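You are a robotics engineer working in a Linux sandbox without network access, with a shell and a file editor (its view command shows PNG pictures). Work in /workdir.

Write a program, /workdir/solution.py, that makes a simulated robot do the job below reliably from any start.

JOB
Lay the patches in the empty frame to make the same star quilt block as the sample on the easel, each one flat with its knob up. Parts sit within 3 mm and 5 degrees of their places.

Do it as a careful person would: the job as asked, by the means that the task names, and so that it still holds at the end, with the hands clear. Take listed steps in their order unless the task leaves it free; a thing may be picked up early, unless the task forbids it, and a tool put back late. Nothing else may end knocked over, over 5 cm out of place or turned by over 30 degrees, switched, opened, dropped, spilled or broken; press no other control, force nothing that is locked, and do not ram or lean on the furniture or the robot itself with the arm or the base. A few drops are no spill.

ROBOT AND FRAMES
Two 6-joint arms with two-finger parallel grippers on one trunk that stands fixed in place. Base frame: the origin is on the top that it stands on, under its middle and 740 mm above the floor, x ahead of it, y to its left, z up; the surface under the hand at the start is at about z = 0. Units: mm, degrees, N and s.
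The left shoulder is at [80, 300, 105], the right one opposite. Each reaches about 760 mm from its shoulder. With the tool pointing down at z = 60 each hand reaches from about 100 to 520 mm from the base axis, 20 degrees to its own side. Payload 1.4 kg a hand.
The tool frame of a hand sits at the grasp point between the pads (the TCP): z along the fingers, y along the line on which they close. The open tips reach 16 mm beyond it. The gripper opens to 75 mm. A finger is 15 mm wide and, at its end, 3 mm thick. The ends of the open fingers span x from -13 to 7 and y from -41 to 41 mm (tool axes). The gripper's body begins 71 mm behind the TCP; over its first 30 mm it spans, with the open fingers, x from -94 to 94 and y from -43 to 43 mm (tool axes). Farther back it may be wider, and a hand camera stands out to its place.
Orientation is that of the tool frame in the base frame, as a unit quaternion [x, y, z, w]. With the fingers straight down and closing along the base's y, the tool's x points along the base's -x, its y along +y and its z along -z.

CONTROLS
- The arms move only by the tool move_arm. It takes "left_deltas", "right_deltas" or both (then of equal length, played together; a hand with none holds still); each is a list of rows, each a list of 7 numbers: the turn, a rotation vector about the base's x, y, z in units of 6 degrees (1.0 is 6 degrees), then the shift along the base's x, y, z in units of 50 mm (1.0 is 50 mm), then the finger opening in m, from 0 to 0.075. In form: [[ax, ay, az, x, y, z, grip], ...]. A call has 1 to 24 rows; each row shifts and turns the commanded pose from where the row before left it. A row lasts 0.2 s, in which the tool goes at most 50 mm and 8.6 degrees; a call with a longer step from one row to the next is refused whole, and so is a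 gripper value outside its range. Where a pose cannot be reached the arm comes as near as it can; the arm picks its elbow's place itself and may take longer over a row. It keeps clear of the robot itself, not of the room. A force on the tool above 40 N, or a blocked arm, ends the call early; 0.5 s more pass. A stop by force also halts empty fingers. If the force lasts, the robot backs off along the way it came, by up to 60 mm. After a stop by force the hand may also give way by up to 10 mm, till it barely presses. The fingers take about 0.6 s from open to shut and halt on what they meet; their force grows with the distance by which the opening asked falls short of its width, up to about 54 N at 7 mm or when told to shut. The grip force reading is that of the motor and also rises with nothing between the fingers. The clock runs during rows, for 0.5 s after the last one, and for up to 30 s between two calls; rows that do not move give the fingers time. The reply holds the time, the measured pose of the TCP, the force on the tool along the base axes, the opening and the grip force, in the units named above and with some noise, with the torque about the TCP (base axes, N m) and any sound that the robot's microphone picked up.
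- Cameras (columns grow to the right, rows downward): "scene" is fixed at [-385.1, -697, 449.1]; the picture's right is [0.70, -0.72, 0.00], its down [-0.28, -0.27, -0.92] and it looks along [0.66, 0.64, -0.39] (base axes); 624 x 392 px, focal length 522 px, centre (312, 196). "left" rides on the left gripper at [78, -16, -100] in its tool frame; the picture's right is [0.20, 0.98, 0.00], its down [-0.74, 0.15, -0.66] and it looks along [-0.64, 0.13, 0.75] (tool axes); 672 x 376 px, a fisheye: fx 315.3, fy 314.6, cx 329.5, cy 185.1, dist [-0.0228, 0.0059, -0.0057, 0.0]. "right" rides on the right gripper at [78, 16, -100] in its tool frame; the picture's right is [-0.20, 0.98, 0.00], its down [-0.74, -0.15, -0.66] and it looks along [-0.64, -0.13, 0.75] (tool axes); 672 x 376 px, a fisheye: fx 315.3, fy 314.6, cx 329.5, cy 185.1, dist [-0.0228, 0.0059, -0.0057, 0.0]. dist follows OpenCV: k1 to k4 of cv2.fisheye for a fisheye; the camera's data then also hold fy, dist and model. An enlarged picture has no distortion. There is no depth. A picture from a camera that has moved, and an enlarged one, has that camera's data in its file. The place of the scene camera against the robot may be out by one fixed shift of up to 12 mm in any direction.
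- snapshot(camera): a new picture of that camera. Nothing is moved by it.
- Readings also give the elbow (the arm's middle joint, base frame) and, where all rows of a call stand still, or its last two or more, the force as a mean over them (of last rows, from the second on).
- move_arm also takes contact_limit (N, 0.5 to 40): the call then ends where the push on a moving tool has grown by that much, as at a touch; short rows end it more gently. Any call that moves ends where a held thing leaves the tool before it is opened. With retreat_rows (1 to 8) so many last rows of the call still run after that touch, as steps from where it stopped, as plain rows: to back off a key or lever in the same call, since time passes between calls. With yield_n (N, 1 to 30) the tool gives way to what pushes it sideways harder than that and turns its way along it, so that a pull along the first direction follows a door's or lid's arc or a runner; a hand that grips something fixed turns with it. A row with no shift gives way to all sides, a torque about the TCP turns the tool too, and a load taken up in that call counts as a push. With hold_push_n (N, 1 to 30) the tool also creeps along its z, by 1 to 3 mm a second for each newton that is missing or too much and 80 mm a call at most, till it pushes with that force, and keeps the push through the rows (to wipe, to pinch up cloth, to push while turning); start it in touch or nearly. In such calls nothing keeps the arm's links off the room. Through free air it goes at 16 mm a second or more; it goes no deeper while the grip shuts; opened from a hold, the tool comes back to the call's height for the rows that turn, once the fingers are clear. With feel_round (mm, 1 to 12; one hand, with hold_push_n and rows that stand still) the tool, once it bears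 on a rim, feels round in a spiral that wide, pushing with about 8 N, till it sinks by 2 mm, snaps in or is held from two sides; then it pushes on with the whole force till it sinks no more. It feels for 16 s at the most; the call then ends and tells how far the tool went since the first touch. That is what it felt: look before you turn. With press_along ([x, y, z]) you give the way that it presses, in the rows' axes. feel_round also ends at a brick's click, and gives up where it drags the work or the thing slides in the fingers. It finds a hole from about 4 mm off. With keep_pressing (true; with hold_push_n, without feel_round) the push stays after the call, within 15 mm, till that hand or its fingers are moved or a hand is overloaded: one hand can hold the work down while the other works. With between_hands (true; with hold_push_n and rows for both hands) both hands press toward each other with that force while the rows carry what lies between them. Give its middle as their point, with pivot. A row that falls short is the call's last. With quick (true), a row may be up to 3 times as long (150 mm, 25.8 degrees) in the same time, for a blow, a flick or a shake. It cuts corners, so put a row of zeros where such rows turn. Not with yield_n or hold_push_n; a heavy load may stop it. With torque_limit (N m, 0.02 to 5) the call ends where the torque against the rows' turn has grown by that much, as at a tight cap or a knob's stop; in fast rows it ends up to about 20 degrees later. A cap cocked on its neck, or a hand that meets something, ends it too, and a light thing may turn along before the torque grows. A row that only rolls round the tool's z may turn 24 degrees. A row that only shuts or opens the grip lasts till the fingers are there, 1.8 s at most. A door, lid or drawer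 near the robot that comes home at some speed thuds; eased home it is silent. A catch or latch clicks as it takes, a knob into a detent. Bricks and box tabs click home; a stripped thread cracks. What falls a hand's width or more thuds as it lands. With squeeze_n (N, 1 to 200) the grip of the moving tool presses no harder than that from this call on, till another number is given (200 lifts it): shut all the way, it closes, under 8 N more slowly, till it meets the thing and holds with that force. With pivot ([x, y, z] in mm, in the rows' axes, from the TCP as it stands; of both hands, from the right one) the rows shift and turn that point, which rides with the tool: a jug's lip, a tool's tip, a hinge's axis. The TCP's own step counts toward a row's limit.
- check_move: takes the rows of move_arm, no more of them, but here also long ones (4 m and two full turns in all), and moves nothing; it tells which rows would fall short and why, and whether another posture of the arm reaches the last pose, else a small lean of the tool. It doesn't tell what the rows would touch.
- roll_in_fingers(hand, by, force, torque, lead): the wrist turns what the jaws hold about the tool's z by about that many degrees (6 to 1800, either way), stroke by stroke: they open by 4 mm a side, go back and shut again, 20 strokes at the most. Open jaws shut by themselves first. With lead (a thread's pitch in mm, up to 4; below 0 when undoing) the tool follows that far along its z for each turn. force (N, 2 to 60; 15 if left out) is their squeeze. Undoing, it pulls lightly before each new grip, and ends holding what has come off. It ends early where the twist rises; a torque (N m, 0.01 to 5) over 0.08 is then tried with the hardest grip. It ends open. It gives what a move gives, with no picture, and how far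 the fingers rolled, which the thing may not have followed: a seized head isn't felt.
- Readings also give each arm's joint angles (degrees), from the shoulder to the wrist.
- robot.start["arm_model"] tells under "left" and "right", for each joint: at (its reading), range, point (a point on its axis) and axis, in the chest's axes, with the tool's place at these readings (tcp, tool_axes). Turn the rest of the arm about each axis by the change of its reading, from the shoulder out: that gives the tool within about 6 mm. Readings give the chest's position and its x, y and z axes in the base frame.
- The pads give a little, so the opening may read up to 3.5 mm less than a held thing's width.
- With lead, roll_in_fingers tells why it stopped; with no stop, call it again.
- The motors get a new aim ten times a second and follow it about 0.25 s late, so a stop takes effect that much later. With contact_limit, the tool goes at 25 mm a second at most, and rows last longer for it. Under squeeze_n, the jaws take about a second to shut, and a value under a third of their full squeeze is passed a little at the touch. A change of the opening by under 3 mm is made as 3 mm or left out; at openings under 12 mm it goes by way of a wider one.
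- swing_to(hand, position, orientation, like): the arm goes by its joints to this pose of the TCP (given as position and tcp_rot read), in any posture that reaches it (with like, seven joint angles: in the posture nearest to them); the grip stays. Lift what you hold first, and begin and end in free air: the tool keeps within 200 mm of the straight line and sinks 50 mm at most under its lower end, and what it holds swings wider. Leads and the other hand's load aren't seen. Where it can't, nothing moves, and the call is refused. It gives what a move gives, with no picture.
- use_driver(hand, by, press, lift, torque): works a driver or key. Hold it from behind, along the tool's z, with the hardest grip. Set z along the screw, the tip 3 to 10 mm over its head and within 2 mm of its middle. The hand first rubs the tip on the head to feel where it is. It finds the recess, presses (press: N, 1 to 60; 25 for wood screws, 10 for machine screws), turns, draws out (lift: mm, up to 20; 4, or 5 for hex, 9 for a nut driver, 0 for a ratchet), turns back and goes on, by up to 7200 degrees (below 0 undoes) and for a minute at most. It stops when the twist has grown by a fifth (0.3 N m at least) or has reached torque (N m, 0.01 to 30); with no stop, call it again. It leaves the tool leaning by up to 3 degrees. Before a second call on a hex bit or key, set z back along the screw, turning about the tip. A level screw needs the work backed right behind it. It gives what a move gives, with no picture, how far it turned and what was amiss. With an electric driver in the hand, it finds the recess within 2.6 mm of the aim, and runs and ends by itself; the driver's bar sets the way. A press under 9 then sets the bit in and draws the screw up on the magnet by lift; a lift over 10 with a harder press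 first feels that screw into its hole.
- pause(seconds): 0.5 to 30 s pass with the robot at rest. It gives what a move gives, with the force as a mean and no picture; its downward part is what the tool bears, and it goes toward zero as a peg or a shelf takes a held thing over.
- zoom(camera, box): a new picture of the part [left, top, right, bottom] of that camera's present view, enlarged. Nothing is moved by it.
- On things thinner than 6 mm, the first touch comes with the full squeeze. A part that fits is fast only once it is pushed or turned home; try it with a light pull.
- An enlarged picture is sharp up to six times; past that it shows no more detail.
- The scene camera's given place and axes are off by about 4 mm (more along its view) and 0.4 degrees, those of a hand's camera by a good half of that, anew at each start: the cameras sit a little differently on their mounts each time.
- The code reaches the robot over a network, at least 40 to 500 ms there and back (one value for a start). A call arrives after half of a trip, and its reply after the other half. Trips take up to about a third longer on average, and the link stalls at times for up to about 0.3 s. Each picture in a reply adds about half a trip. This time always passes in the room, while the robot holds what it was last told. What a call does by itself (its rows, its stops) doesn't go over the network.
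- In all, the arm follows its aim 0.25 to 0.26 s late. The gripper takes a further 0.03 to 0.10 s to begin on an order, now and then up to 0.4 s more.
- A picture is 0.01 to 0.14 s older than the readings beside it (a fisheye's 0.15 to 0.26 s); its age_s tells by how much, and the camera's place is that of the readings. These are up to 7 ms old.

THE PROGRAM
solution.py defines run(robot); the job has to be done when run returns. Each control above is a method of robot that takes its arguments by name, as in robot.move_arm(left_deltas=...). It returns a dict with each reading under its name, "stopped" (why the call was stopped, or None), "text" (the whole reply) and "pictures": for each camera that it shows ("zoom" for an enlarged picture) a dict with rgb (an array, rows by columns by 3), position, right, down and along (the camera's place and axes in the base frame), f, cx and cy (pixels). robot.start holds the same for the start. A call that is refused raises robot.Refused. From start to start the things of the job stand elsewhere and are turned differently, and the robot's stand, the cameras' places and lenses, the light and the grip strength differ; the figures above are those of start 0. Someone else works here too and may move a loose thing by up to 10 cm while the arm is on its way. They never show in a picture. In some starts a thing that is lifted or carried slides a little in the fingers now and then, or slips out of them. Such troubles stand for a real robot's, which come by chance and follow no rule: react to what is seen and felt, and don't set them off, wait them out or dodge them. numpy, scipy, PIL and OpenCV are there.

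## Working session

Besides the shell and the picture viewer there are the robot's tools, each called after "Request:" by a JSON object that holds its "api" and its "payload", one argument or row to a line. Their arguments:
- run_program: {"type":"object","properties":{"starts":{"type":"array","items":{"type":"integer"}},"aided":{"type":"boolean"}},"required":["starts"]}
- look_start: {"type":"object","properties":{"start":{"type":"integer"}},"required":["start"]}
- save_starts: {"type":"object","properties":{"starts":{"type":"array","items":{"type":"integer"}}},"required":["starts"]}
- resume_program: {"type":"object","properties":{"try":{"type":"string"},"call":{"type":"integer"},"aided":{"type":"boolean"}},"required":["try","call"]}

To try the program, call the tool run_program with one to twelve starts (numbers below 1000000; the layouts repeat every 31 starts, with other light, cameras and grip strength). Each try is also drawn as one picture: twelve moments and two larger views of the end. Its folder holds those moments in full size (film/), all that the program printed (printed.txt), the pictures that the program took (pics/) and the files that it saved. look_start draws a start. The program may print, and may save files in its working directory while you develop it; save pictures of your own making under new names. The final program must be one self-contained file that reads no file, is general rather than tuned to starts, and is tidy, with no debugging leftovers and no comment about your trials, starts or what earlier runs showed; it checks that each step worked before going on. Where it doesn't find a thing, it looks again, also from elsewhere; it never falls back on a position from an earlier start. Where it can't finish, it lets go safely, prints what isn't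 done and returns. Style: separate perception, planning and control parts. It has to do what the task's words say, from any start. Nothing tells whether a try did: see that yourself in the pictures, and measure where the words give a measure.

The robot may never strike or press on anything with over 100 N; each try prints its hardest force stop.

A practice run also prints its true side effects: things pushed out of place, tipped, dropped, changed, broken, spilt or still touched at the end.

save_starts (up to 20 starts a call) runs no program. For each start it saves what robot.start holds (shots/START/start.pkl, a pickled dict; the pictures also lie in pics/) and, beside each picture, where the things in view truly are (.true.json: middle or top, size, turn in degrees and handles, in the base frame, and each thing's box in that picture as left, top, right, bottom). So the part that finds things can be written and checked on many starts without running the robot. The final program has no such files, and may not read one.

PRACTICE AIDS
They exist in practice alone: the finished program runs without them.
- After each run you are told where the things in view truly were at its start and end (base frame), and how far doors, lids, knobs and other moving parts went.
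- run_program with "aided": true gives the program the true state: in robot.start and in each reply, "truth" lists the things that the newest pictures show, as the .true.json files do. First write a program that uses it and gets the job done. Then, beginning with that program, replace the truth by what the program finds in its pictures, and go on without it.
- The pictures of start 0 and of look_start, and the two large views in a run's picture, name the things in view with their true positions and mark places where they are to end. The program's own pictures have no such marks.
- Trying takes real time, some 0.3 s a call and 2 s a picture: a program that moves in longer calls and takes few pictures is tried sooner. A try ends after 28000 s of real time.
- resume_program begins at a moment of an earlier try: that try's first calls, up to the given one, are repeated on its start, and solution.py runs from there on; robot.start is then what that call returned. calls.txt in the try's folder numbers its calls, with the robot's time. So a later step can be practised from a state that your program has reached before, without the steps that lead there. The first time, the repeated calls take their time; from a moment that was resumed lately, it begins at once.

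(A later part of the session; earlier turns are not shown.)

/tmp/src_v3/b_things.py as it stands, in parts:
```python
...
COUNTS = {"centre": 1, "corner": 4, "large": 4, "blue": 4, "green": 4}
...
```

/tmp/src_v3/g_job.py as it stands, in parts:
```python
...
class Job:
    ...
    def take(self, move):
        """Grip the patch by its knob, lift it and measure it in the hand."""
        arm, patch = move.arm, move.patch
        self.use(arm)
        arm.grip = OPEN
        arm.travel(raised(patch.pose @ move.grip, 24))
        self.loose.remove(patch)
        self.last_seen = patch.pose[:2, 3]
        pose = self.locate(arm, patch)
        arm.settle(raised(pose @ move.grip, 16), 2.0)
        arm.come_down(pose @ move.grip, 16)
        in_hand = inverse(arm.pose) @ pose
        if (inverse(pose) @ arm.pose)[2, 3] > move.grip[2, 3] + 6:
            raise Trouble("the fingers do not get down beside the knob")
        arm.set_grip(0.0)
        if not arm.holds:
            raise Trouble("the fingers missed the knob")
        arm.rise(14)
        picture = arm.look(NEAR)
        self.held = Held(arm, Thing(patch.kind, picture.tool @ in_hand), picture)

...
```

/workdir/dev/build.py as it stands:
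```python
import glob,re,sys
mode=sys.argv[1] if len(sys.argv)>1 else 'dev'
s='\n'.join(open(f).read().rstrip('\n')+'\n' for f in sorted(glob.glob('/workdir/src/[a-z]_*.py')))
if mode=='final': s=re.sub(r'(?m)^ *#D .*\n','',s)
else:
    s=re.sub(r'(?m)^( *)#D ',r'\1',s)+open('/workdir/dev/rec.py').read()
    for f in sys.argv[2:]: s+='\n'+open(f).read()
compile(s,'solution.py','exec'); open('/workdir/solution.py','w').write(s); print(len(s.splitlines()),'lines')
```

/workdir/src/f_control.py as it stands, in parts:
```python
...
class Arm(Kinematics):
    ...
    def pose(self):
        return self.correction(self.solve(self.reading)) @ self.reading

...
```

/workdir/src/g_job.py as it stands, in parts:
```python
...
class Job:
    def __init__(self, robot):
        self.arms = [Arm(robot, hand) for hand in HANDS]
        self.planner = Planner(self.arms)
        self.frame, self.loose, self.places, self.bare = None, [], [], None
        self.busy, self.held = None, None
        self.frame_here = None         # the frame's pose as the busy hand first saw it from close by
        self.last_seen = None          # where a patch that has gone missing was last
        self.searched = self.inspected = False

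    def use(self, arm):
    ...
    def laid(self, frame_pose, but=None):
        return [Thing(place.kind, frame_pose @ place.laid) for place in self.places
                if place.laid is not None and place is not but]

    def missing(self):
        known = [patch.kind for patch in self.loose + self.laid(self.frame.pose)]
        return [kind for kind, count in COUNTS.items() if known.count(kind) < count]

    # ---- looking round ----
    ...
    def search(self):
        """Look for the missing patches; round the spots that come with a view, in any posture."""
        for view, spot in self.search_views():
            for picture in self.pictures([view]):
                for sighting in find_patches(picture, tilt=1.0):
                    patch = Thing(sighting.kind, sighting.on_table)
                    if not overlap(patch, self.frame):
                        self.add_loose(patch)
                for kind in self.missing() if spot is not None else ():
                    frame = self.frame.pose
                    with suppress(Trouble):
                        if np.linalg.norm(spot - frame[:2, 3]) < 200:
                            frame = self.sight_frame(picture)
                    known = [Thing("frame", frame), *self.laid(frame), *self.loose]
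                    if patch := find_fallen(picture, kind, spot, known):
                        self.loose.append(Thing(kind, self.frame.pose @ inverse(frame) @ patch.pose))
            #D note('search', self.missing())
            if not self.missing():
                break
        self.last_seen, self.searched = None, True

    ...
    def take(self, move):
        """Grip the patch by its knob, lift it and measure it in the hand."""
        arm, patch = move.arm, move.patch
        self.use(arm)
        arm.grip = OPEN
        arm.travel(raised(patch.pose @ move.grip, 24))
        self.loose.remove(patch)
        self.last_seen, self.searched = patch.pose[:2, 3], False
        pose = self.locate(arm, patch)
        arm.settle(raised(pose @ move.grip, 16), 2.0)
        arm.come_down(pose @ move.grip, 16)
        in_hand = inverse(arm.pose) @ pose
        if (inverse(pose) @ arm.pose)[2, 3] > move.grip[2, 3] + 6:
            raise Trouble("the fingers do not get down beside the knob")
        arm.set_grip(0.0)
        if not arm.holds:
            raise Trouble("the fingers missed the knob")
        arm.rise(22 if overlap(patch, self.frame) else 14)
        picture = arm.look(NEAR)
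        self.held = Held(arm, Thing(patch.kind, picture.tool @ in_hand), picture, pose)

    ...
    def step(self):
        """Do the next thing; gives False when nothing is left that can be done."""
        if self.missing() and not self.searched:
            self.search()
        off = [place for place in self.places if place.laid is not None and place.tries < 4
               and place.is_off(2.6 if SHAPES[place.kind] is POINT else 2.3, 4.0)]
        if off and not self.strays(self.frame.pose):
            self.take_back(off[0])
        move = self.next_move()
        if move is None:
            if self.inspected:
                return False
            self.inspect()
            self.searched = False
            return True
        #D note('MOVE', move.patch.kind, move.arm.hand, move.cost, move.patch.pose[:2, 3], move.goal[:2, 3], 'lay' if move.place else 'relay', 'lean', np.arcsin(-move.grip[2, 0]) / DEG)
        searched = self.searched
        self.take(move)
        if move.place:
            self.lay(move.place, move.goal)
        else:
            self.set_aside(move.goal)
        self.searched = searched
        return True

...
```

```bash
cd /workdir; python3 - <<'E'
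def sub(f,a,b):
    s=open(f).read(); assert s.count(a)==1,(f,a,s.count(a)); open(f,'w').write(s.replace(a,b))
f='src/g_job.py'
sub(f,'''        self.searched = self.inspected = False
''','''        self.unfound = 0               # how many patches the last search did not find
        self.inspected = False
''')
sub(f,'''        known = [patch.kind for patch in self.loose + self.laid(self.frame.pose)]
        return [kind for kind, count in COUNTS.items() if known.count(kind) < count]
''','''        known = Counter(patch.kind for patch in self.loose + self.laid(self.frame.pose))
        return list((Counter(COUNTS) - known).elements())
''')
sub(f,"self.last_seen, self.searched = None, True","self.last_seen, self.unfound = None, len(self.missing())")
sub(f,"self.last_seen, self.searched = patch.pose[:2, 3], False","self.last_seen = patch.pose[:2, 3]")
sub(f,"if self.missing() and not self.searched:","if len(self.missing()) > self.unfound:")
sub(f,"            self.searched = False\n","            self.unfound = 0\n")
sub(f,"        searched = self.searched\n","")
sub(f,"        self.searched = searched\n","")
E
python3 dev/build.py; python3 -V
```

```text
1849 lines
Python 3.13.15
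```

Request:
{"api": "run_program", "payload": {
  "starts": [8,47,59,51,38,46,31,42],
  "aided": true
}}

```text
start 8: the program ran to its end; ended at 1075 s after 520 calls; force stops 0; side effects: none; picture: runs/020_start8/film.png
truly, at the start (base frame, mm): centre patch middle [406.0, 140.0, 11.0], turned -151.0 degrees; blue point patch middle [28.0, 93.0, 11.0], turned -23.0 degrees; blue point patch middle [-18.0, -212.0, 11.0], turned -141.0 degrees; blue point patch middle [552.0, 184.0, 11.0], turned -118.0 degrees; blue point patch middle [34.0, -112.0, 11.0], turned 23.0 degrees; green point patch middle [457.0, -255.0, 11.0], turned 84.0 degrees; green point patch middle [271.0, 127.0, 11.0], turned -107.0 degrees; green point patch middle [105.0, -72.0, 11.0], turned -157.0 degrees; green point patch middle [368.0, -267.0, 11.0], turned 140.0 degrees; large triangle patch middle [379.0, 319.0, 11.0], turned -100.0 degrees; large triangle patch middle [358.0, -475.0, 11.0], turned -37.0 degrees; large triangle patch middle [399.0, -371.0, 11.0], turned -96.0 degrees; large triangle patch middle [441.0, -164.0, 11.0], turned 8.0 degrees; corner patch middle [491.0, -333.0, 11.0], turned -56.0 degrees; corner patch middle [201.0, 277.0, 11.0], turned 5.0 degrees; corner patch middle [282.0, 285.0, 11.0], turned 112.0 degrees
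truly, at the end (base frame, mm): centre patch middle [260.0, -51.0, 19.0], turned -180.0 degrees; blue point patch middle [285.0, -118.0, 19.0], turned 180.0 degrees; blue point patch middle [194.0, -74.0, 19.0], turned 90.0 degrees; blue point patch middle [327.0, -28.0, 19.0], turned -91.0 degrees; blue point patch middle [238.0, 17.0, 19.0], turned 0.0 degrees; green point patch middle [238.0, -117.0, 19.0], turned 180.0 degrees; green point patch middle [327.0, -73.0, 19.0], turned -90.0 degrees; green point patch middle [284.0, 16.0, 19.0], turned 0.0 degrees; green point patch middle [193.0, -26.0, 19.0], turned 90.0 degrees; large triangle patch middle [329.0, -51.0, 19.0], turned -90.0 degrees; large triangle patch middle [261.0, -119.0, 19.0], turned 180.0 degrees; large triangle patch middle [261.0, 18.0, 19.0], turned 0.0 degrees; large triangle patch middle [192.0, -50.0, 19.0], turned 90.0 degrees; corner patch middle [192.0, -118.0, 19.0], turned 90.0 degrees; corner patch middle [193.0, 18.0, 19.0], turned 90.0 degrees; corner patch middle [328.0, 18.0, 19.0], turned 90.0 degrees
laid 17 worst 2.2

start 47: the program ran to its end; ended at 875 s after 477 calls; force stops 0; side effects: none; picture: runs/020_start47/film.png
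truly, at the start (base frame, mm): centre patch middle [504.0, 109.0, 11.0], turned -85.0 degrees; blue point patch middle [498.0, -9.0, 11.0], turned -5.0 degrees; blue point patch middle [294.0, -342.0, 11.0], turned -28.0 degrees; blue point patch middle [491.0, 215.0, 11.0], turned -101.0 degrees; blue point patch middle [381.0, -251.0, 11.0], turned 179.0 degrees; green point patch middle [156.0, -307.0, 11.0], turned 14.0 degrees; green point patch middle [363.0, 118.0, 11.0], turned 93.0 degrees; green point patch middle [182.0, 219.0, 11.0], turned -85.0 degrees; green point patch middle [165.0, -230.0, 11.0], turned 37.0 degrees; large triangle patch middle [472.0, 339.0, 11.0], turned 147.0 degrees; large triangle patch middle [176.0, -405.0, 11.0], turned 0.0 degrees; large triangle patch middle [385.0, -369.0, 11.0], turned -94.0 degrees; large triangle patch middle [498.0, -110.0, 11.0], turned 85.0 degrees; corner patch middle [485.0, -440.0, 11.0], turned -60.0 degrees; corner patch middle [272.0, 110.0, 11.0], turned -26.0 degrees; corner patch middle [112.0, 162.0, 11.0], turned -45.0 degrees
truly, at the end (base frame, mm): centre patch middle [312.0, -51.0, 19.0], turned -90.0 degrees; blue point patch middle [334.0, -117.0, 19.0], turned 180.0 degrees; blue point patch middle [243.0, -75.0, 19.0], turned 90.0 degrees; blue point patch middle [379.0, -27.0, 19.0], turned -90.0 degrees; blue point patch middle [288.0, 17.0, 19.0], turned -1.0 degrees; green point patch middle [287.0, -118.0, 19.0], turned 180.0 degrees; green point patch middle [333.0, 16.0, 19.0], turned 0.0 degrees; green point patch middle [243.0, -25.0, 19.0], turned 90.0 degrees; green point patch middle [379.0, -74.0, 19.0], turned -90.0 degrees; large triangle patch middle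 [310.0, 18.0, 19.0], turned 0.0 degrees; large triangle patch middle [242.0, -50.0, 19.0], turned 90.0 degrees; large triangle patch middle [378.0, -50.0, 19.0], turned -90.0 degrees; large triangle patch middle [311.0, -119.0, 19.0], turned 180.0 degrees; corner patch middle [242.0, -118.0, 19.0], turned 90.0 degrees; corner patch middle [243.0, 18.0, 19.0], turned 0.0 degrees; corner patch middle [378.0, 18.0, 19.0], turned 0.0 degrees
laid 17 worst 2.3

start 59: the program ran to its end; ended at 935 s after 448 calls; force stops 0; side effects: none; picture: runs/020_start59/film.png
truly, at the start (base frame, mm): centre patch middle [385.0, 81.0, 11.0], turned 12.0 degrees; blue point patch middle [240.0, 129.0, 11.0], turned -61.0 degrees; blue point patch middle [372.0, -535.0, 11.0], turned -85.0 degrees; blue point patch middle [212.0, 24.0, 11.0], turned 21.0 degrees; green point patch middle [184.0, -481.0, 11.0], turned 28.0 degrees; green point patch middle [514.0, -258.0, 11.0], turned 152.0 degrees; green point patch middle [428.0, -344.0, 11.0], turned -22.0 degrees; large triangle patch middle [446.0, 239.0, 11.0], turned 4.0 degrees; large triangle patch middle [506.0, -120.0, 11.0], turned -6.0 degrees; large triangle patch middle [145.0, -576.0, 11.0], turned -72.0 degrees; large triangle patch middle [342.0, -441.0, 11.0], turned -177.0 degrees; corner patch middle [467.0, -517.0, 11.0], turned -40.0 degrees; corner patch middle [510.0, 25.0, 11.0], turned -76.0 degrees; corner patch middle [515.0, -340.0, 11.0], turned 88.0 degrees; thread spool middle [460.0, 380.0, 25.0], turned -90.0 degrees; ribbon reel middle [290.0, 400.0, 14.0], turned -90.0 degrees
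truly, at the end (base frame, mm): centre patch middle [310.0, -150.0, 19.0], turned 0.0 degrees; blue point patch middle [377.0, -126.0, 19.0], turned -90.0 degrees; blue point patch middle [243.0, -173.0, 19.0], turned 90.0 degrees; blue point patch middle [286.0, -82.0, 19.0], turned 0.0 degrees; blue point patch middle [334.0, -218.0, 19.0], turned -180.0 degrees; green point patch middle [333.0, -83.0, 19.0], turned 0.0 degrees; green point patch middle [288.0, -217.0, 19.0], turned -179.0 degrees; green point patch middle [243.0, -127.0, 19.0], turned 90.0 degrees; green point patch middle [377.0, -173.0, 19.0], turned -89.0 degrees; large triangle patch middle [310.0, -218.0, 19.0], turned -180.0 degrees; large triangle patch middle [310.0, -81.0, 19.0], turned 0.0 degrees; large triangle patch middle [241.0, -150.0, 19.0], turned 90.0 degrees; large triangle patch middle [379.0, -151.0, 19.0], turned -90.0 degrees; corner patch middle [242.0, -218.0, 19.0], turned 91.0 degrees; corner patch middle [242.0, -82.0, 19.0], turned 0.0 degrees; corner patch middle [378.0, -218.0, 19.0], turned -90.0 degrees
laid 17 worst 2.6

start 51: the program ran to its end; ended at 892 s after 434 calls; force stops 0; side effects: none; picture: runs/020_start51/film.png
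truly, at the start (base frame, mm): centre patch middle [539.0, -152.0, 11.0], turned -65.0 degrees; blue point patch middle [43.0, -537.0, 11.0], turned -161.0 degrees; blue point patch middle [153.0, -254.0, 11.0], turned 37.0 degrees; green point patch middle [215.0, -593.0, 11.0], turned -47.0 degrees; green point patch middle [354.0, -148.0, 11.0], turned 179.0 degrees; green point patch middle [176.0, 89.0, 11.0], turned 95.0 degrees; green point patch middle [249.0, -688.0, 11.0], turned -123.0 degrees; large triangle patch middle [392.0, -3.0, 11.0], turned -61.0 degrees; large triangle patch middle [372.0, -515.0, 11.0], turned 128.0 degrees; large triangle patch middle [507.0, -597.0, 11.0], turned -65.0 degrees; large triangle patch middle [481.0, -309.0, 11.0], turned -115.0 degrees; corner patch middle [495.0, -484.0, 11.0], turned -99.0 degrees; corner patch middle [287.0, 39.0, 11.0], turned 19.0 degrees; corner patch middle [79.0, -66.0, 11.0], turned -170.0 degrees; corner patch middle [272.0, -487.0, 11.0], turned -84.0 degrees; thread spool middle [460.0, 230.0, 25.0], turned -90.0 degrees
truly, at the end (base frame, mm): centre patch middle [309.0, -300.0, 19.0], turned -90.0 degrees; blue point patch middle [378.0, -277.0, 19.0], turned -89.0 degrees; blue point patch middle [243.0, -324.0, 19.0], turned 90.0 degrees; blue point patch middle [287.0, -233.0, 19.0], turned 0.0 degrees; blue point patch middle [334.0, -367.0, 19.0], turned 180.0 degrees; green point patch middle [243.0, -276.0, 19.0], turned 90.0 degrees; green point patch middle [378.0, -324.0, 19.0], turned -90.0 degrees; green point patch middle [334.0, -233.0, 19.0], turned 0.0 degrees; green point patch middle [287.0, -367.0, 19.0], turned -180.0 degrees; large triangle patch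 middle [379.0, -301.0, 19.0], turned -90.0 degrees; large triangle patch middle [310.0, -232.0, 19.0], turned 0.0 degrees; large triangle patch middle [310.0, -369.0, 19.0], turned 180.0 degrees; large triangle patch middle [242.0, -301.0, 19.0], turned 90.0 degrees; corner patch middle [242.0, -368.0, 19.0], turned 0.0 degrees; corner patch middle [378.0, -232.0, 19.0], turned 0.0 degrees; corner patch middle [378.0, -368.0, 19.0], turned 90.0 degrees
laid 17 worst 2.3

start 38: the program ran to its end; ended at 1054 s after 524 calls; force stops 0; side effects: none; picture: runs/020_start38/film.png
truly, at the start (base frame, mm): centre patch middle [457.0, 357.0, 11.0], turned -79.0 degrees; blue point patch middle [229.0, 138.0, 11.0], turned -88.0 degrees; blue point patch middle [91.0, -52.0, 11.0], turned 139.0 degrees; blue point patch middle [333.0, 293.0, 11.0], turned 117.0 degrees; green point patch middle [186.0, -296.0, 11.0], turned 137.0 degrees; green point patch middle [157.0, 238.0, 11.0], turned -158.0 degrees; green point patch middle [461.0, 138.0, 11.0], turned 89.0 degrees; green point patch middle [457.0, -472.0, 11.0], turned -58.0 degrees; large triangle patch middle [331.0, 394.0, 11.0], turned 145.0 degrees; large triangle patch middle [424.0, -242.0, 11.0], turned 81.0 degrees; large triangle patch middle [432.0, -364.0, 11.0], turned -176.0 degrees; large triangle patch middle [498.0, -121.0, 11.0], turned -35.0 degrees; corner patch middle [323.0, -400.0, 11.0], turned -43.0 degrees; corner patch middle [151.0, 28.0, 11.0], turned 6.0 degrees; corner patch middle [504.0, 25.0, 11.0], turned -87.0 degrees; corner patch middle [152.0, -159.0, 11.0], turned 120.0 degrees
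truly, at the end (base frame, mm): centre patch middle [310.0, -50.0, 19.0], turned -90.0 degrees; blue point patch middle [286.0, 17.0, 19.0], turned 0.0 degrees; blue point patch middle [242.0, -74.0, 19.0], turned 90.0 degrees; blue point patch middle [377.0, -26.0, 19.0], turned -90.0 degrees; blue point patch middle [332.0, -117.0, 19.0], turned 180.0 degrees; green point patch middle [243.0, -26.0, 19.0], turned 90.0 degrees; green point patch middle [286.0, -117.0, 19.0], turned 180.0 degrees; green point patch middle [332.0, 17.0, 19.0], turned 0.0 degrees; green point patch middle [378.0, -73.0, 19.0], turned -90.0 degrees; large triangle patch middle [309.0, 18.0, 19.0], turned 0.0 degrees; large triangle patch middle [378.0, -49.0, 19.0], turned -91.0 degrees; large triangle patch middle [242.0, -50.0, 19.0], turned 90.0 degrees; large triangle patch middle [309.0, -119.0, 19.0], turned 180.0 degrees; corner patch middle [242.0, -118.0, 19.0], turned 90.0 degrees; corner patch middle [378.0, 18.0, 19.0], turned 0.0 degrees; corner patch middle [378.0, -118.0, 19.0], turned 90.0 degrees
laid 17 worst 1.6

start 46: the program ran to its end; ended at 1092 s after 510 calls; force stops 0; side effects: none; picture: runs/020_start46/film.png
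truly, at the start (base frame, mm): centre patch middle [512.0, 301.0, 11.0], turned -178.0 degrees; blue point patch middle [378.0, 285.0, 11.0], turned 173.0 degrees; blue point patch middle [257.0, -405.0, 11.0], turned 96.0 degrees; blue point patch middle [355.0, 184.0, 11.0], turned 146.0 degrees; blue point patch middle [512.0, -186.0, 11.0], turned -64.0 degrees; green point patch middle [475.0, -375.0, 11.0], turned -137.0 degrees; green point patch middle [273.0, 374.0, 11.0], turned -130.0 degrees; green point patch middle [424.0, 392.0, 11.0], turned 29.0 degrees; green point patch middle [95.0, -125.0, 11.0], turned 109.0 degrees; large triangle patch middle [501.0, 76.0, 11.0], turned 116.0 degrees; large triangle patch middle [123.0, 21.0, 11.0], turned 114.0 degrees; large triangle patch middle [218.0, -259.0, 11.0], turned 177.0 degrees; large triangle patch middle [519.0, -60.0, 11.0], turned -88.0 degrees; corner patch middle [363.0, -352.0, 11.0], turned 161.0 degrees; corner patch middle [118.0, 137.0, 11.0], turned -178.0 degrees; corner patch middle [119.0, 203.0, 11.0], turned 74.0 degrees
truly, at the end (base frame, mm): centre patch middle [310.0, 0.0, 19.0], turned 180.0 degrees; blue point patch middle [378.0, 23.0, 19.0], turned -90.0 degrees; blue point patch middle [334.0, -67.0, 19.0], turned -180.0 degrees; blue point patch middle [287.0, 67.0, 19.0], turned 0.0 degrees; blue point patch middle [242.0, -23.0, 19.0], turned 90.0 degrees; green point patch middle [287.0, -67.0, 19.0], turned -180.0 degrees; green point patch middle [333.0, 67.0, 19.0], turned 0.0 degrees; green point patch middle [378.0, -24.0, 19.0], turned -90.0 degrees; green point patch middle [243.0, 23.0, 19.0], turned 90.0 degrees; large triangle patch middle [309.0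, 69.0, 19.0], turned 0.0 degrees; large triangle patch middle [379.0, -1.0, 19.0], turned -90.0 degrees; large triangle patch middle [242.0, 0.0, 19.0], turned 90.0 degrees; large triangle patch middle [310.0, -69.0, 19.0], turned 180.0 degrees; corner patch middle [242.0, -68.0, 19.0], turned -90.0 degrees; corner patch middle [378.0, 68.0, 19.0], turned -180.0 degrees; corner patch middle [378.0, -68.0, 19.0], turned -90.0 degrees
laid 17 worst 2.3

start 31: the program ran to its end; ended at 1381 s after 636 calls; force stops 0; side effects: none; picture: runs/020_start31/film.png
truly, at the start (base frame, mm): centre patch middle [244.0, 288.0, 11.0], turned -117.0 degrees; blue point patch middle [88.0, -111.0, 11.0], turned -122.0 degrees; blue point patch middle [293.0, -494.0, 11.0], turned 140.0 degrees; blue point patch middle [255.0, 63.0, 11.0], turned 38.0 degrees; blue point patch middle [250.0, -286.0, 11.0], turned 117.0 degrees; green point patch middle [123.0, -199.0, 11.0], turned 55.0 degrees; green point patch middle [346.0, 211.0, 11.0], turned 9.0 degrees; green point patch middle [364.0, 62.0, 11.0], turned 74.0 degrees; green point patch middle [181.0, -328.0, 11.0], turned -97.0 degrees; large triangle patch middle [481.0, 310.0, 11.0], turned -118.0 degrees; large triangle patch middle [458.0, -272.0, 11.0], turned 8.0 degrees; large triangle patch middle [302.0, -401.0, 11.0], turned 152.0 degrees; large triangle patch middle [491.0, -151.0, 11.0], turned 86.0 degrees; corner patch middle [129.0, -433.0, 11.0], turned 12.0 degrees; corner patch middle [116.0, 135.0, 11.0], turned 141.0 degrees; corner patch middle [605.0, 74.0, 11.0], turned 30.0 degrees
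truly, at the end (base frame, mm): centre patch middle [310.0, -100.0, 19.0], turned -180.0 degrees; blue point patch middle [331.0, -167.0, 19.0], turned -180.0 degrees; blue point patch middle [242.0, -123.0, 19.0], turned 90.0 degrees; blue point patch middle [285.0, -33.0, 19.0], turned 0.0 degrees; blue point patch middle [377.0, -76.0, 19.0], turned -90.0 degrees; green point patch middle [377.0, -123.0, 19.0], turned -90.0 degrees; green point patch middle [243.0, -77.0, 19.0], turned 90.0 degrees; green point patch middle [334.0, -32.0, 19.0], turned 0.0 degrees; green point patch middle [287.0, -167.0, 19.0], turned 180.0 degrees; large triangle patch middle [310.0, -32.0, 19.0], turned 0.0 degrees; large triangle patch middle [379.0, -101.0, 19.0], turned -90.0 degrees; large triangle patch middle [241.0, -100.0, 19.0], turned 90.0 degrees; large triangle patch middle [309.0, -169.0, 19.0], turned 180.0 degrees; corner patch middle [378.0, -32.0, 19.0], turned 90.0 degrees; corner patch middle [242.0, -32.0, 19.0], turned 180.0 degrees; corner patch middle [378.0, -168.0, 19.0], turned -90.0 degrees
laid 17 worst 2.5

start 42: the program ran to its end; ended at 1132 s after 564 calls; force stops 0; side effects: none; picture: runs/020_start42/film.png
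truly, at the start (base frame, mm): centre patch middle [537.0, -101.0, 11.0], turned -101.0 degrees; blue point patch middle [155.0, -349.0, 11.0], turned -74.0 degrees; blue point patch middle [510.0, -204.0, 11.0], turned -136.0 degrees; blue point patch middle [165.0, 46.0, 11.0], turned -24.0 degrees; blue point patch middle [326.0, -490.0, 11.0], turned 89.0 degrees; green point patch middle [424.0, -504.0, 11.0], turned -162.0 degrees; green point patch middle [319.0, -124.0, 11.0], turned 133.0 degrees; green point patch middle [438.0, 149.0, 11.0], turned -123.0 degrees; green point patch middle [90.0, -594.0, 11.0], turned 107.0 degrees; large triangle patch middle [536.0, 21.0, 11.0], turned 94.0 degrees; large triangle patch middle [296.0, -578.0, 11.0], turned -148.0 degrees; large triangle patch middle [175.0, -679.0, 11.0], turned 179.0 degrees; large triangle patch middle [510.0, -475.0, 11.0], turned 102.0 degrees; corner patch middle [494.0, -696.0, 11.0], turned -165.0 degrees; corner patch middle [342.0, 42.0, 11.0], turned -103.0 degrees; corner patch middle [130.0, 137.0, 11.0], turned 120.0 degrees
truly, at the end (base frame, mm): centre patch middle [311.0, -300.0, 19.0], turned -180.0 degrees; blue point patch middle [334.0, -367.0, 19.0], turned 180.0 degrees; blue point patch middle [287.0, -233.0, 19.0], turned 1.0 degrees; blue point patch middle [378.0, -277.0, 19.0], turned -89.0 degrees; blue point patch middle [244.0, -325.0, 19.0], turned 91.0 degrees; green point patch middle [333.0, -233.0, 19.0], turned 0.0 degrees; green point patch middle [377.0, -323.0, 19.0], turned -90.0 degrees; green point patch middle [289.0, -366.0, 19.0], turned -180.0 degrees; green point patch middle [243.0, -276.0, 19.0], turned 89.0 degrees; large triangle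 patch middle [311.0, -369.0, 19.0], turned 180.0 degrees; large triangle patch middle [378.0, -300.0, 19.0], turned -90.0 degrees; large triangle patch middle [310.0, -231.0, 19.0], turned 0.0 degrees; large triangle patch middle [242.0, -300.0, 19.0], turned 89.0 degrees; corner patch middle [378.0, -368.0, 19.0], turned 90.0 degrees; corner patch middle [378.0, -232.0, 19.0], turned -180.0 degrees; corner patch middle [242.0, -232.0, 19.0], turned -180.0 degrees
laid 17 worst 1.9
```

```bash
cd /workdir; export OMP_NUM_THREADS=1 OPENBLAS_NUM_THREADS=1; cp solution.py /tmp/sol_020.py; python3 dev/sum.py 020 | cut -c1-420
```

```text
== 020_start31
chart 17 [309.1 -98.7]
153/p50 larL -0° (481,311)>(0,71): pk4 h h h d(-0.4,0.4,1.7) h d(-0.5,0.0,0.7) L(-1.5,0.0,0.4°)
312/p95 bluL -0° (252,53)>(-32,58): pk1 h d(0.3,0.4,-0.7) L(2.0,-0.4,-0.0°) TILT@332/p101 large [-0.8  0.3  1.3 -2.  -0.9 -0.3] 0.97 1.00
332/p101 greL -0° (353,206)>(-58,32): pk0 h h h h d(0.3,-0.3,1.1) TILT@362/p110 large [-0.8  0.2  1.3 -2.  -0.9 -0.5] 0.91 1.00 L(0.5,-0.1,0.2°)
362/p110 bluR -0° (262,-289)>(58,32): pk2 h d(0.2,0.6,1.2) L(1.7,1.9,0.5°)
382/p116 bluR -0° (305,-492)>(-58,-32): pk1 h d(-1.5,-0.2,1.1) TILT@403/p122 large [-0.4  0.3  1.2 -2.  -0.9  0.2] 0.99 1.00 TILT@403/p122 blue [1.  0.4 1.4 4.7 3.  0.6] 0.89 0.76 L(1.0,0.4,0.6°) OFF@403/p122 blue [1.  0.4 1.4 4.7 3.  0.6]
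403/p122 bluR -0° (252,-130)>(-58,-32): pk1!0.76 h h d(-0.3,0.4,1.6) TILT@425/p129 large [-0.4 -0.9  1.2 -1.9 -0.9  0.3] 0.92 0.71 L(-0.9,1.6,-0.2°)
425/p129 bluR -0° (84,-99)>(32,-58): pk2 h h d(1.3,0.4,0.7) TILT@447/p136 large [ 0.1 -0.4  1.1 -1.9 -0.9  0.5] 0.92 0.83 L(1.2,0.4,-0.5°)
447/p136 greR -5° (172,-335)>(-32,-58): pk2 h d(-1.6,0.1,0.9) h d(-0.2,-0.2,0.5) TILT@474/p144 large [-0.3  0.   1.1 -1.9 -0.9  0.1] 0.99 1.00 L(0.3,-0.6,-0.3°)
474/p144 greR -5° (134,-197)>(58,-32): pk0 h d(0.8,0.4,0.6) L(0.8,0.2,0.1°) TILT@493/p150 large [ 0.  -0.3  1.1 -1.8 -0.9  0.3] 0.84 0.68 TILT@493/p150 corner [ 1.2 -1.5 -0.1  0.1 -0.1  0.1] 0.97 0.70 TILT@495/p151 corner [ 1.5  0.7  0.3  0.  -0.1 89.9] 0.99 0.93 TILT@495/p151 large [-0.5 -0.   1.1 -1.9 -0.9 -0.3] 0.98 1.00 TILT@495/p151 corner [ 2.3 -0.4 -0.9  5.8 -0.6  3.6] 0.87 0.81 TILT@495/p151 green [ 0.7 -1.7 
block p154 n=17 worst 2.6
 OFF@504/p154 corner [ 1.4 -1.1 -0.9  5.8 -0.6  1.8]
504/p154 corR -0° (378,-167)>(68,-68): pk1 I[p156 0.26] TROUBLE@514/p156 the corner patch is not seen in the hand FALLEN@519/p157 corner 14 ([ 376.1 -165.6    7.1] 2.21 1.00 1.00) S
519/p157 corR -0° (375,-167)>(68,-68): pk1 h h h d(0.3,-0.1,0.3) L(0.2,-0.1,0.1°) TILT@545/p166 centre [ 0.5  0.2 -0.  -0.1  0.1 -0. ] 1.00 1.00 TILT@545/p166 corner [ 1.4  0.7  0.3  0.  -0.1 89.9] 1.00 0.92 TILT@545/p166 blue [-1.4  2.6  0.3  0.6 -1.8  0.3] 0.81 0.96 TILT@545/p166 green [ 0.5 -1.2  1.5 -4.4 -2.3 -1.2] 0.91 0.96 TILT@548/p167 centre [-0.   0.2 -0.  -0.1  0.  -0. ] 0.98 0.99 TILT@548/p167 corner [ 1.2
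block p169 n=17 worst 2.7
 OFF@554/p169 blue [ 1.8  2.   0.1 -0.  -0.  -0.1]
554/p169 bluR -0° (369,-65)>(58,32): pk2 TROUBLE@560/p170 the fingers missed the knob FALLEN@564/p171 blue 19 ([369.  -63.8  12. ] 3.89 0.83 1.00) S
564/p171 bluR -0° (370,-66)>(58,32): pk1 h d(0.6,-0.1,1.6) TILT@582/p177 centre [-0.2  0.3 -0.  -0.   0.   0. ] 0.97 0.97 TILT@582/p177 corner [ 1.1  0.8  0.2  0.  -0.1 89.8] 0.98 0.67 L(0.7,0.8,0.2°) TILT@584/p178 centre [ 0.5  0.1 -0.  -0.   0.1  0.1] 0.99 1.00 TILT@584/p178 corner [ 1.5  0.8  0.2  0.1 -0.1 89.7] 1.00 0.92 TILT@584/p178 corner [-0.7  0.8  0.5  0.1 -0.2 -0.2] 1.00 1.00 TILT@584/p178 blue [-0.4  2.8 
block p181 n=17 worst 2.9
 OFF@593/p181 blue [-1.6  2.4  0.1 -0.  -0.   0.4]
593/p181 bluL -0° (275,-38)>(-32,58): pk0 h h d(-0.6,-0.2,0.8) TILT@620/p188 centre [ 0.4 -0.1 -0.1 -0.   0.2 -0.3] 0.95 0.67 TILT@620/p188 corner [-0.7  0.8  0.4  0.1 -0.2 -0.1] 1.00 1.00 L(-1.7,0.8,-0.2°) TILT@625/p189 centre [-0.9  0.1 -0.  -0.   0.2 -0.3] 0.80 1.00 TILT@625/p189 corner [ 1.3  0.9  0.2  0.1 -0.1 89.6] 1.00 0.92 TILT@625/p189 corner [ 1.4  0.5  0.4  0.1 -0.1 -0.1] 0.91 0.77 TILT@625/p189 large [-0.
block p192 n=17 worst 2.5
moves 24 last [636 p192 1381s] send ri
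== 020_start38
chart 17 [301.1 -51.4]
68/p27 corR -0° (314,-402)>(-68,68): pk5!0.0 TROUBLE@72/p28 the corner patch is not where it was S
185/p59 larR -0° (412,-244)>(71,0): pk4 h d(-1.5,-1.0,0.8) h h d(3.4,2.5,6.3) h h d(-0.3,0.5,0.6) L(-0.4,0.9,-0.3°)
333/p101 bluL -0° (212,146)>(-32,58): pk2 h h d(0.1,0.3,-1.0) L(1.6,0.3,-0.5°)
358/p108 greL -0° (462,145)>(32,58): pk1 h h d(-0.8,0.5,0.7) L(-3.8,0.5,-0.2°)
403/p122 bluR -0° (93,-52)>(-58,-32): pk4 h d(1.5,-0.7,0.5) h d(-0.5,-0.2,0.5) TILT@425/p130 large [-1.   0.4  0.9 -1.8 -0.3 -0.6] 0.91 1.00 L(-0.8,-0.8,-0.1°)
425/p130 greR -5° (177,-286)>(-58,32): pk2 h h d(-0.1,-0.0,1.6) TILT@446/p137 large [-1.   0.4  0.8 -1.8 -0.3 -0.7] 0.87 1.00 L(0.2,0.1,0.1°)
446/p137 bluR -15° (122,-378)>(32,-58): pk1 h d(-0.6,0.3,1.2) TILT@465/p143 large [-0.2 -0.5  0.8 -1.7 -0.3  0.8] 0.91 0.94 L(-0.7,0.1,-0.1°)
482/p146 greL -0° (186,192)>(-32,-58): pk1 h h h d(0.3,-0.0,-0.7) TILT@509/p154 large [-0.6 -0.8  0.9 -1.7 -0.3  0.2] 0.87 1.00 L(-0.4,-0.2,-0.1°) TILT@514/p155 large [-0.5 -0.2  0.9 -1.7 -0.3  0.8] 0.82 0.84 TILT@514/p155 corner [  0.9  -1.    0.1   0.   -0.  -90.1] 1.00 1.00 TILT@517/p156 blue [ 1.8  1.8  2.6 -1.1 -2.4 -0.1] 0.72 1.00 TILT@517/p156 green [-1.3  0.2  0.1 -3.7 -4.5 -0.2] 0.97 0.90 TILT@517/p156 blue 
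block p158 n=17 worst 1.6
moves 19 last [524 p158 1054s] send ri
== 020_start42
chart 16 [ 306.  -300.2]
 S S S S S
83/p33 corR -0° (124,139)>(-68,68): pk1!0.84 h h h d(-0.3,-0.3,1.1) L(-0.3,-0.1,-0.0°)
211/p71 larR -0° (503,-474)>(-71,0): pk4 h h I[p77 1.0 [-0.6, 0.7, -0.1, 0.7, 6.4, -1.0]] d(-0.6,0.0,2.9) h h d(-0.0,-1.2,3.0) L(1.2,0.9,-0.8°)
345/p108 bluR -0° (148,44)>(58,32): pk0 h d(0.4,-1.0,-0.3) L(1.0,-1.3,0.2°)
413/p128 bluR -0° (332,-499)>(-58,-32): pk1 h h d(0.9,-0.5,1.3) L(0.7,-1.3,0.5°)
478/p145 greR -0° (379,63)>(-32,-58): pk2 h d(0.4,0.3,1.1) L(1.6,0.7,0.3°)
499/p151 bluR -15° (141,-345)>(32,-58): STOP[ 25.80 None (right hand out of reach, approached as far as the arm can)] TROUBLE@500/p151 the right arm stopped: out of reach
502/p151 bluR* -25° (141,-345)>(154,-480): STOP[ 25.80 None (right hand out of reach, approached as far as the arm can)] TROUBLE@503/p151 the right arm stopped: out of reach
505/p151 bluR* -30° (141,-345)>(154,-480): pk2 STOP[ 25.80 None (right hand out of reach, approached as far as the arm can)] TROUBLE@509/p152 the right arm stopped: out of reach S
513/p153 bluR -20° (140,-344)>(32,-58): STOP[ 25.80 None (right hand out of reach, approached as far as the arm can)] TROUBLE@514/p153 the right arm stopped: out of reach
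530/p156 bluR -0° (154,-480)>(32,-58): pk3 h h d(0.2,0.1,1.5) L(0.8,-0.1,-0.3°) TILT@555/p164 blue [ 3.   2.   2.2 -1.  -1.5  0.1] 0.70 0.97 TILT@555/p164 blue [ 0.   2.   1.1 -0.5  1.7  0.6] 0.92 1.00 TILT@560/p166 green [ 2.2 -1.5  1.1  2.   0.8 -0.1] 0.88 0.68 TILT@563/p167 blue [ 1.9 -0.4  1.6 -0.2 -4.6 -0.8] 0.74 0.94
block p167 n=17 worst 1.9
moves 25 last [564 p167 1131s] send ri
== 020_start46
chart 17 [312.    3.8]
62/p26 corR -0° (426,-270)>(-68,68): pk1 h d(-0.4,0.8,6.2) h d(-2.4,4.2,7.3) h h d(0.7,-0.5,0.9) L(0.3,-0.1,-0.1°)
119/p44 corL -5° (120,206)>(68,-68): pk2 h h h d(2.8,-1.3,6.2) h d(0.2,0.4,0.7) L(0.0,0.2,-0.1°)
213/p71 larL -0° (500,79)>(0,71): pk3 I[p74 0.61] h h d(-0.9,0.3,-2.1) L(-0.0,-0.2,-0.5°)
237/p78 larR -10° (524,-56)>(-0,-71): pk3 I[p81 0.74] h h d(-2.0,-0.1,1.7) h d(0.5,-0.1,0.7) L(0.7,0.3,0.1°)
309/p99 bluL -0° (389,296)>(58,32): pk1 h h d(1.0,-0.8,0.8) L(2.8,-0.6,0.1°)
371/p118 bluL -0° (369,190)>(-32,58): pk1!0.0 TROUBLE@374/p119 the blue patch is not where it was FALLEN@378/p120 blue 1 ([324.6 170.5   0.2] 1.20 0.81 0.88) S
400/p128 bluL -0° (324,171)>(-32,58): pk5 h h d(0.3,-0.3,1.9) L-None
446/p143 bluR -0° (502,-178)>(-58,-32): pk4 h h h d(0.1,0.5,1.0) L(0.0,0.4,0.2°)!0.67
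473/p151 bluR -0° (270,-409)>(32,-58): pk0 h h d(0.4,-0.1,1.0) TILT@495/p158 corner [1.1 0.8 0.1 0.1 0.1 0.3] 0.98 0.55 L(1.6,-3.6,0.4°) TILT@500/p159 corner [ 1.3  0.7 -0.   0.1  0.1 -0. ] 1.00 0.95 TILT@500/p159 blue [ 3.5  0.7  0.6 -0.3  1.9 -0.2] 0.85 0.90 TILT@500/p159 blue [-0.2  1.2  2.9 -0.6  1.4  0.3] 0.69 1.00 TILT@500/p159 blue [ 1.6 -0.   1.   4.7  3.5  0.5] 1.00 0.71 TILT@502/p160 corner [ 0.1 -0.   0.1 
block p162 n=17 worst 2.3
moves 18 last [510 p162 1092s] send le
== 020_start47
chart 17 [303.9 -48.4]
43/p20 corL -0° (265,112)>(68,68): pk7!0.1 TROUBLE@48/p21 the corner patch is not where it was S
314/p103 bluR -0° (384,-241)>(-32,58): pk2 h h h d(0.4,-0.2,1.3) L(0.7,1.4,-0.1°)
339/p111 bluR -0° (278,-343)>(-58,-32): pk2 h d(0.4,1.4,0.2) TILT@356/p117 blue [-0.1  1.4  1.4  4.3 -1.8 -1.3] 0.84 0.93 L(-0.1,1.4,-1.3°) OFF@356/p117 blue [-0.1  1.4  1.4  4.3 -1.8 -1.3]
356/p117 bluL -0° (246,-79)>(-58,-32): pk1 h d(0.5,-0.7,1.1) L(-0.1,-1.9,0.4°) OFF@375/p123 large [-0.8  2.6  0.4  0.1 -0.  -0.1]
394/p130 greR -0° (172,-231)>(58,-32): pk1 h d(0.4,0.2,1.1) L(4.1,-2.1,0.0°)
415/p136 bluR -0° (482,-13)>(32,-58): pk2 h h d(0.4,0.2,0.7) L(2.1,-1.4,-0.2°)
438/p143 greR -5° (161,-312)>(-32,-58): pk3 h h h h d(-0.2,-0.6,0.7) L(-0.2,-1.1,-0.0°) TILT@466/p153 green [ 1.9 -1.4  1.5  3.5 -3.6 -1.6] 0.94 0.75 TILT@466/p153 blue [ 1.  -0.3  1.6  0.7 -2.9 -0.5] 0.90 1.00 TILT@466/p153 green [-1.   1.3  2.8 -1.2 -1.2 -0.1] 0.92 1.00 TILT@466/p153 blue [-1.6 -1.4  3.1  1.4 -1.   0.1] 0.92 1.00 TILT@466/p153 green [ 0.4 -1.3  1.4 -1.1 -4.  -0.2] 0.81 0.96 TILT@469/p154 blue [ 2.2
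block p156 n=17 worst 2.3
moves 20 last [477 p156 875s] send rig
== 020_start51
chart 17 [ 311.4 -296.6]
124/p46 larR -0° (485,-306)>(71,0): pk4!0.01 TROUBLE@127/p47 the large patch is not where it was S
184/p66 larR -0° (522,-397)>(-71,0): pk3 h d(0.3,0.1,2.8) h d(0.5,0.3,0.5) L(0.8,-0.2,-0.3°)
250/p86 greR -0° (347,-135)>(58,-32): pk4 h d(0.1,0.1,1.4) TILT@268/p92 green [ 0.5  0.1  1.8 -0.1 -2.1 -0.4] 0.88 0.81 L(0.5,0.1,-0.4°)
287/p98 bluR -0° (137,12)>(58,32): pk2 h d(-0.0,-0.6,0.6) TILT@305/p104 blue [-0.3 -1.  -0.6 -0.8  5.1 -1.4] 0.76 0.75 L(-0.3,-1.0,-1.4°)!0.76 OFF@305/p104 blue [-0.3 -1.  -0.6 -0.8  5.1 -1.4]
305/p104 bluR -0° (369,-265)>(58,32): pk1!0.72 h d(0.3,-0.5,1.8) L(0.9,-1.5,0.3°)!0.74
404/p135 bluR -10° (153,-264)>(32,-58): pk3 h d(0.7,-0.7,1.9) L(1.8,-1.5,-0.0°)!0.72 TILT@426/p142 corner [ 1.1  1.   0.2 -0.   0.  -0.1] 1.00 0.94 TILT@426/p142 blue [ 2.1  1.6  2.  -0.4 -2.3 -0.4] 0.73 0.93 TILT@426/p142 green [ 0.1 -0.  -1.2 -0.8  3.3 -0.5] 0.94 0.92 TILT@428/p143 corner [ 1.   1.   0.2 -0.   0.  -0.1] 1.00 1.00 TILT@428/p143 green [-1.7  2.3  0.3 -1.6 -0.1  0.1] 0.86 1.00 TILT@428/p143 blue [ 0.3
block p145 n=17 worst 2.3
moves 19 last [434 p145 892s] send rig
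== 020_start59
chart 17 [ 306.5 -153.1]
241/p83 bluL -0° (205,11)>(-32,58): pk1 h d(0.1,1.3,1.2) L(-1.1,-1.5,-0.2°)
260/p89 bluR -0° (227,131)>(58,32): pk3!0.74 h d(0.6,-0.1,-1.1) L(0.6,0.4,-0.1°)
280/p95 greR -0° (428,-359)>(58,-32): pk1 h d(-0.3,0.3,1.0) L(2.4,-0.1,0.1°)
300/p101 greR -0° (190,-489)>(32,58): pk1 h d(-0.4,0.6,0.9) TILT@318/p107 corner [ 0.9  0.8  0.  -0.  -0.1  0. ] 1.00 0.91 L(-0.0,0.6,0.4°)
374/p122 greR -0° (186,159)>(-32,-58): pk3!0.84 h h d(0.7,0.2,1.3) TILT@397/p129 corner [ 1.2  1.  -0.  -0.1 -0.  -0.6] 0.95 0.75 TILT@397/p129 large [-1.2  0.3  0.9  1.7 -0.8  0.2] 0.99 1.00 TILT@397/p129 green [ 1.3 -0.4  1.5 -0.6 -3.2  0.3] 0.94 0.72 L(1.3,-0.4,0.3°)
397/p129 bluR -15° (150,-302)>(32,-58): pk1 STOP[ 25.60 None (right hand out of reach, approached as far as the arm can)] TROUBLE@401/p130 the right arm stopped: out of reach S
419/p134 bluR -0° (187,-351)>(32,-58): pk1 h d(0.7,0.2,1.1) TILT@437/p140 large [-0.2  0.9  0.8  1.6 -0.8 -0.5] 0.97 0.83 L(1.1,-4.4,0.2°) TILT@439/p141 blue [ 0.5 -4.1 -1.   3.2 -4.3  1.4] 0.90 0.69 TILT@439/p141 large [-0.8  0.4  0.7  1.6 -0.8 -0. ] 0.99 1.00 TILT@441/p142 corner [ 1.7  0.9 -3.5 -0.6  2.   0.1] 1.00 1.00 TILT@441/p142 large [-0.6  0.9  0.8  1.6 -0.8 -0.4] 0.95 1.00 TILT@441/p142 green [-2.5 -0.7  0
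block p144 n=17 worst 2.6
moves 21 last [448 p144 935s] send rig
== 020_start8
chart 17 [249.6 -45.6]
63/p27 corL -0° (186,280)>(-68,68): pk2 F[p30 0.71] h h h h F[p35 0.72] h h F[p37 0.72] d(0.6,-0.6,0.4) L(0.5,-0.6,0.3°)
143/p51 larL -0° (365,325)>(71,0): pk2 h h d(-0.5,0.9,1.1) h h h h d(-0.3,-1.2,0.4) L(-0.1,-1.7,0.2°)
299/p100 greL -0° (247,126)>(58,-32): pk2 h h d(-0.4,0.4,1.1) TILT@318/p107 green [-0.7 -0.   2.   1.7 -2.5 -0.1] 0.85 0.85 L(-0.7,-0.0,-0.1°)
318/p107 greL -0° (84,-66)>(32,58): pk2 h d(0.3,-0.3,0.1) TILT@338/p113 green [ 0.9 -1.   1.6  0.9 -3.  -0.3] 0.88 0.92 L(0.9,-1.0,-0.3°)
338/p113 bluL -0° (532,205)>(58,32): pk3 h h d(0.1,-0.1,2.1) TILT@362/p120 blue [ 0.7 -0.9  2.2 -0.7 -2.   0.6] 0.90 0.69 L(0.7,-0.9,0.6°) TILT@362/p120 large [ 1.   0.6  1.  -1.   1.4 -0.4] 0.99 1.00
362/p120 bluL -0° (18,-124)>(-32,58): pk4 h h d(0.1,-0.7,-0.1) TILT@384/p127 large [ 1.1  0.5  1.  -1.   1.4 -0.2] 1.00 1.00 L(-1.1,-0.3,-0.2°)
384/p127 greR -0° (360,-249)>(-58,32): pk1 h h d(0.3,1.0,0.5) TILT@406/p134 large [ 0.8  0.3  1.  -1.   1.4 -0.5] 0.98 1.00 L(0.1,0.2,-0.3°)
422/p140 bluR -0° (2,90)>(32,-58): pk1 h d(1.0,-0.1,1.1) L(1.6,-1.1,0.2°)
440/p146 bluR* -25° (-25,-201)>(186,-224): STOP[ 25.70 None (right hand out of reach, approached as far as the arm can)] TROUBLE@441/p146 the right arm stopped: out of reach
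443/p146 bluR* -25° (-25,-201)>(186,-224): STOP[ 25.70 None (right hand out of reach, approached as far as the arm can)] TROUBLE@444/p146 the right arm stopped: out of reach
446/p146 bluL* 30° (-25,-201)>(186,-224): STOP[ 25.70 None (left hand out of reach, approached as far as the arm can)] TROUBLE@450/p146 the left arm stopped: out of reach
452/p146 bluR* -30° (-25,-201)>(186,-224): STOP[ 25.70 None (right hand out of reach, approached as far as the arm can)] TROUBLE@456/p146 the right arm stopped: out of reach
458/p146 bluL* 30° (-25,-201)>(186,-224): STOP[ 25.70 None (left hand out of reach, approached as far as the arm can)] TROUBLE@462/p146 the left arm stopped: out of reach
464/p146 bluR* -30° (-25,-201)>(186,-224): STOP[ 25.70 None (right hand out of reach, approached as far as the arm can)] TROUBLE@468/p146 the right arm stopped: out of reach
470/p146 bluR* -25° (-25,-201)>(186,-224): STOP[ 25.70 None (right hand out of reach, approached as far as the arm can)] TROUBLE@471/p146 the right arm stopped: out of reach
487/p149 bluR -0° (186,-223)>(-58,-32): pk2 h h d(0.4,-0.7,1.0) L(0.2,-0.1,-0.0°) TILT@510/p157 blue [ 2.2 -1.9  0.4 -2.1  2.1 -0.8] 0.89 0.65 TILT@512/p158 blue [ 1.6 -2.   1.4  3.4  2.   2.6] 0.84 0.62 TILT@518/p160 green [ 1.8 -0.1  1.4  1.2 -3.3  0.6] 0.94 0.90 TILT@518/p160 blue [ 1.2 -0.2  1.2 -2.2 -2.6  0.9] 0.85 1.00 TILT@518/p160 green [ 0.8 -1.1  1.8 -3.  -3.7 -0.2] 0.97 0.93 TILT@518/p160 blue [ 1.6 -1.8  
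block p160 n=17 worst 2.2
moves 25 last [520 p160 1075s] send ri
```

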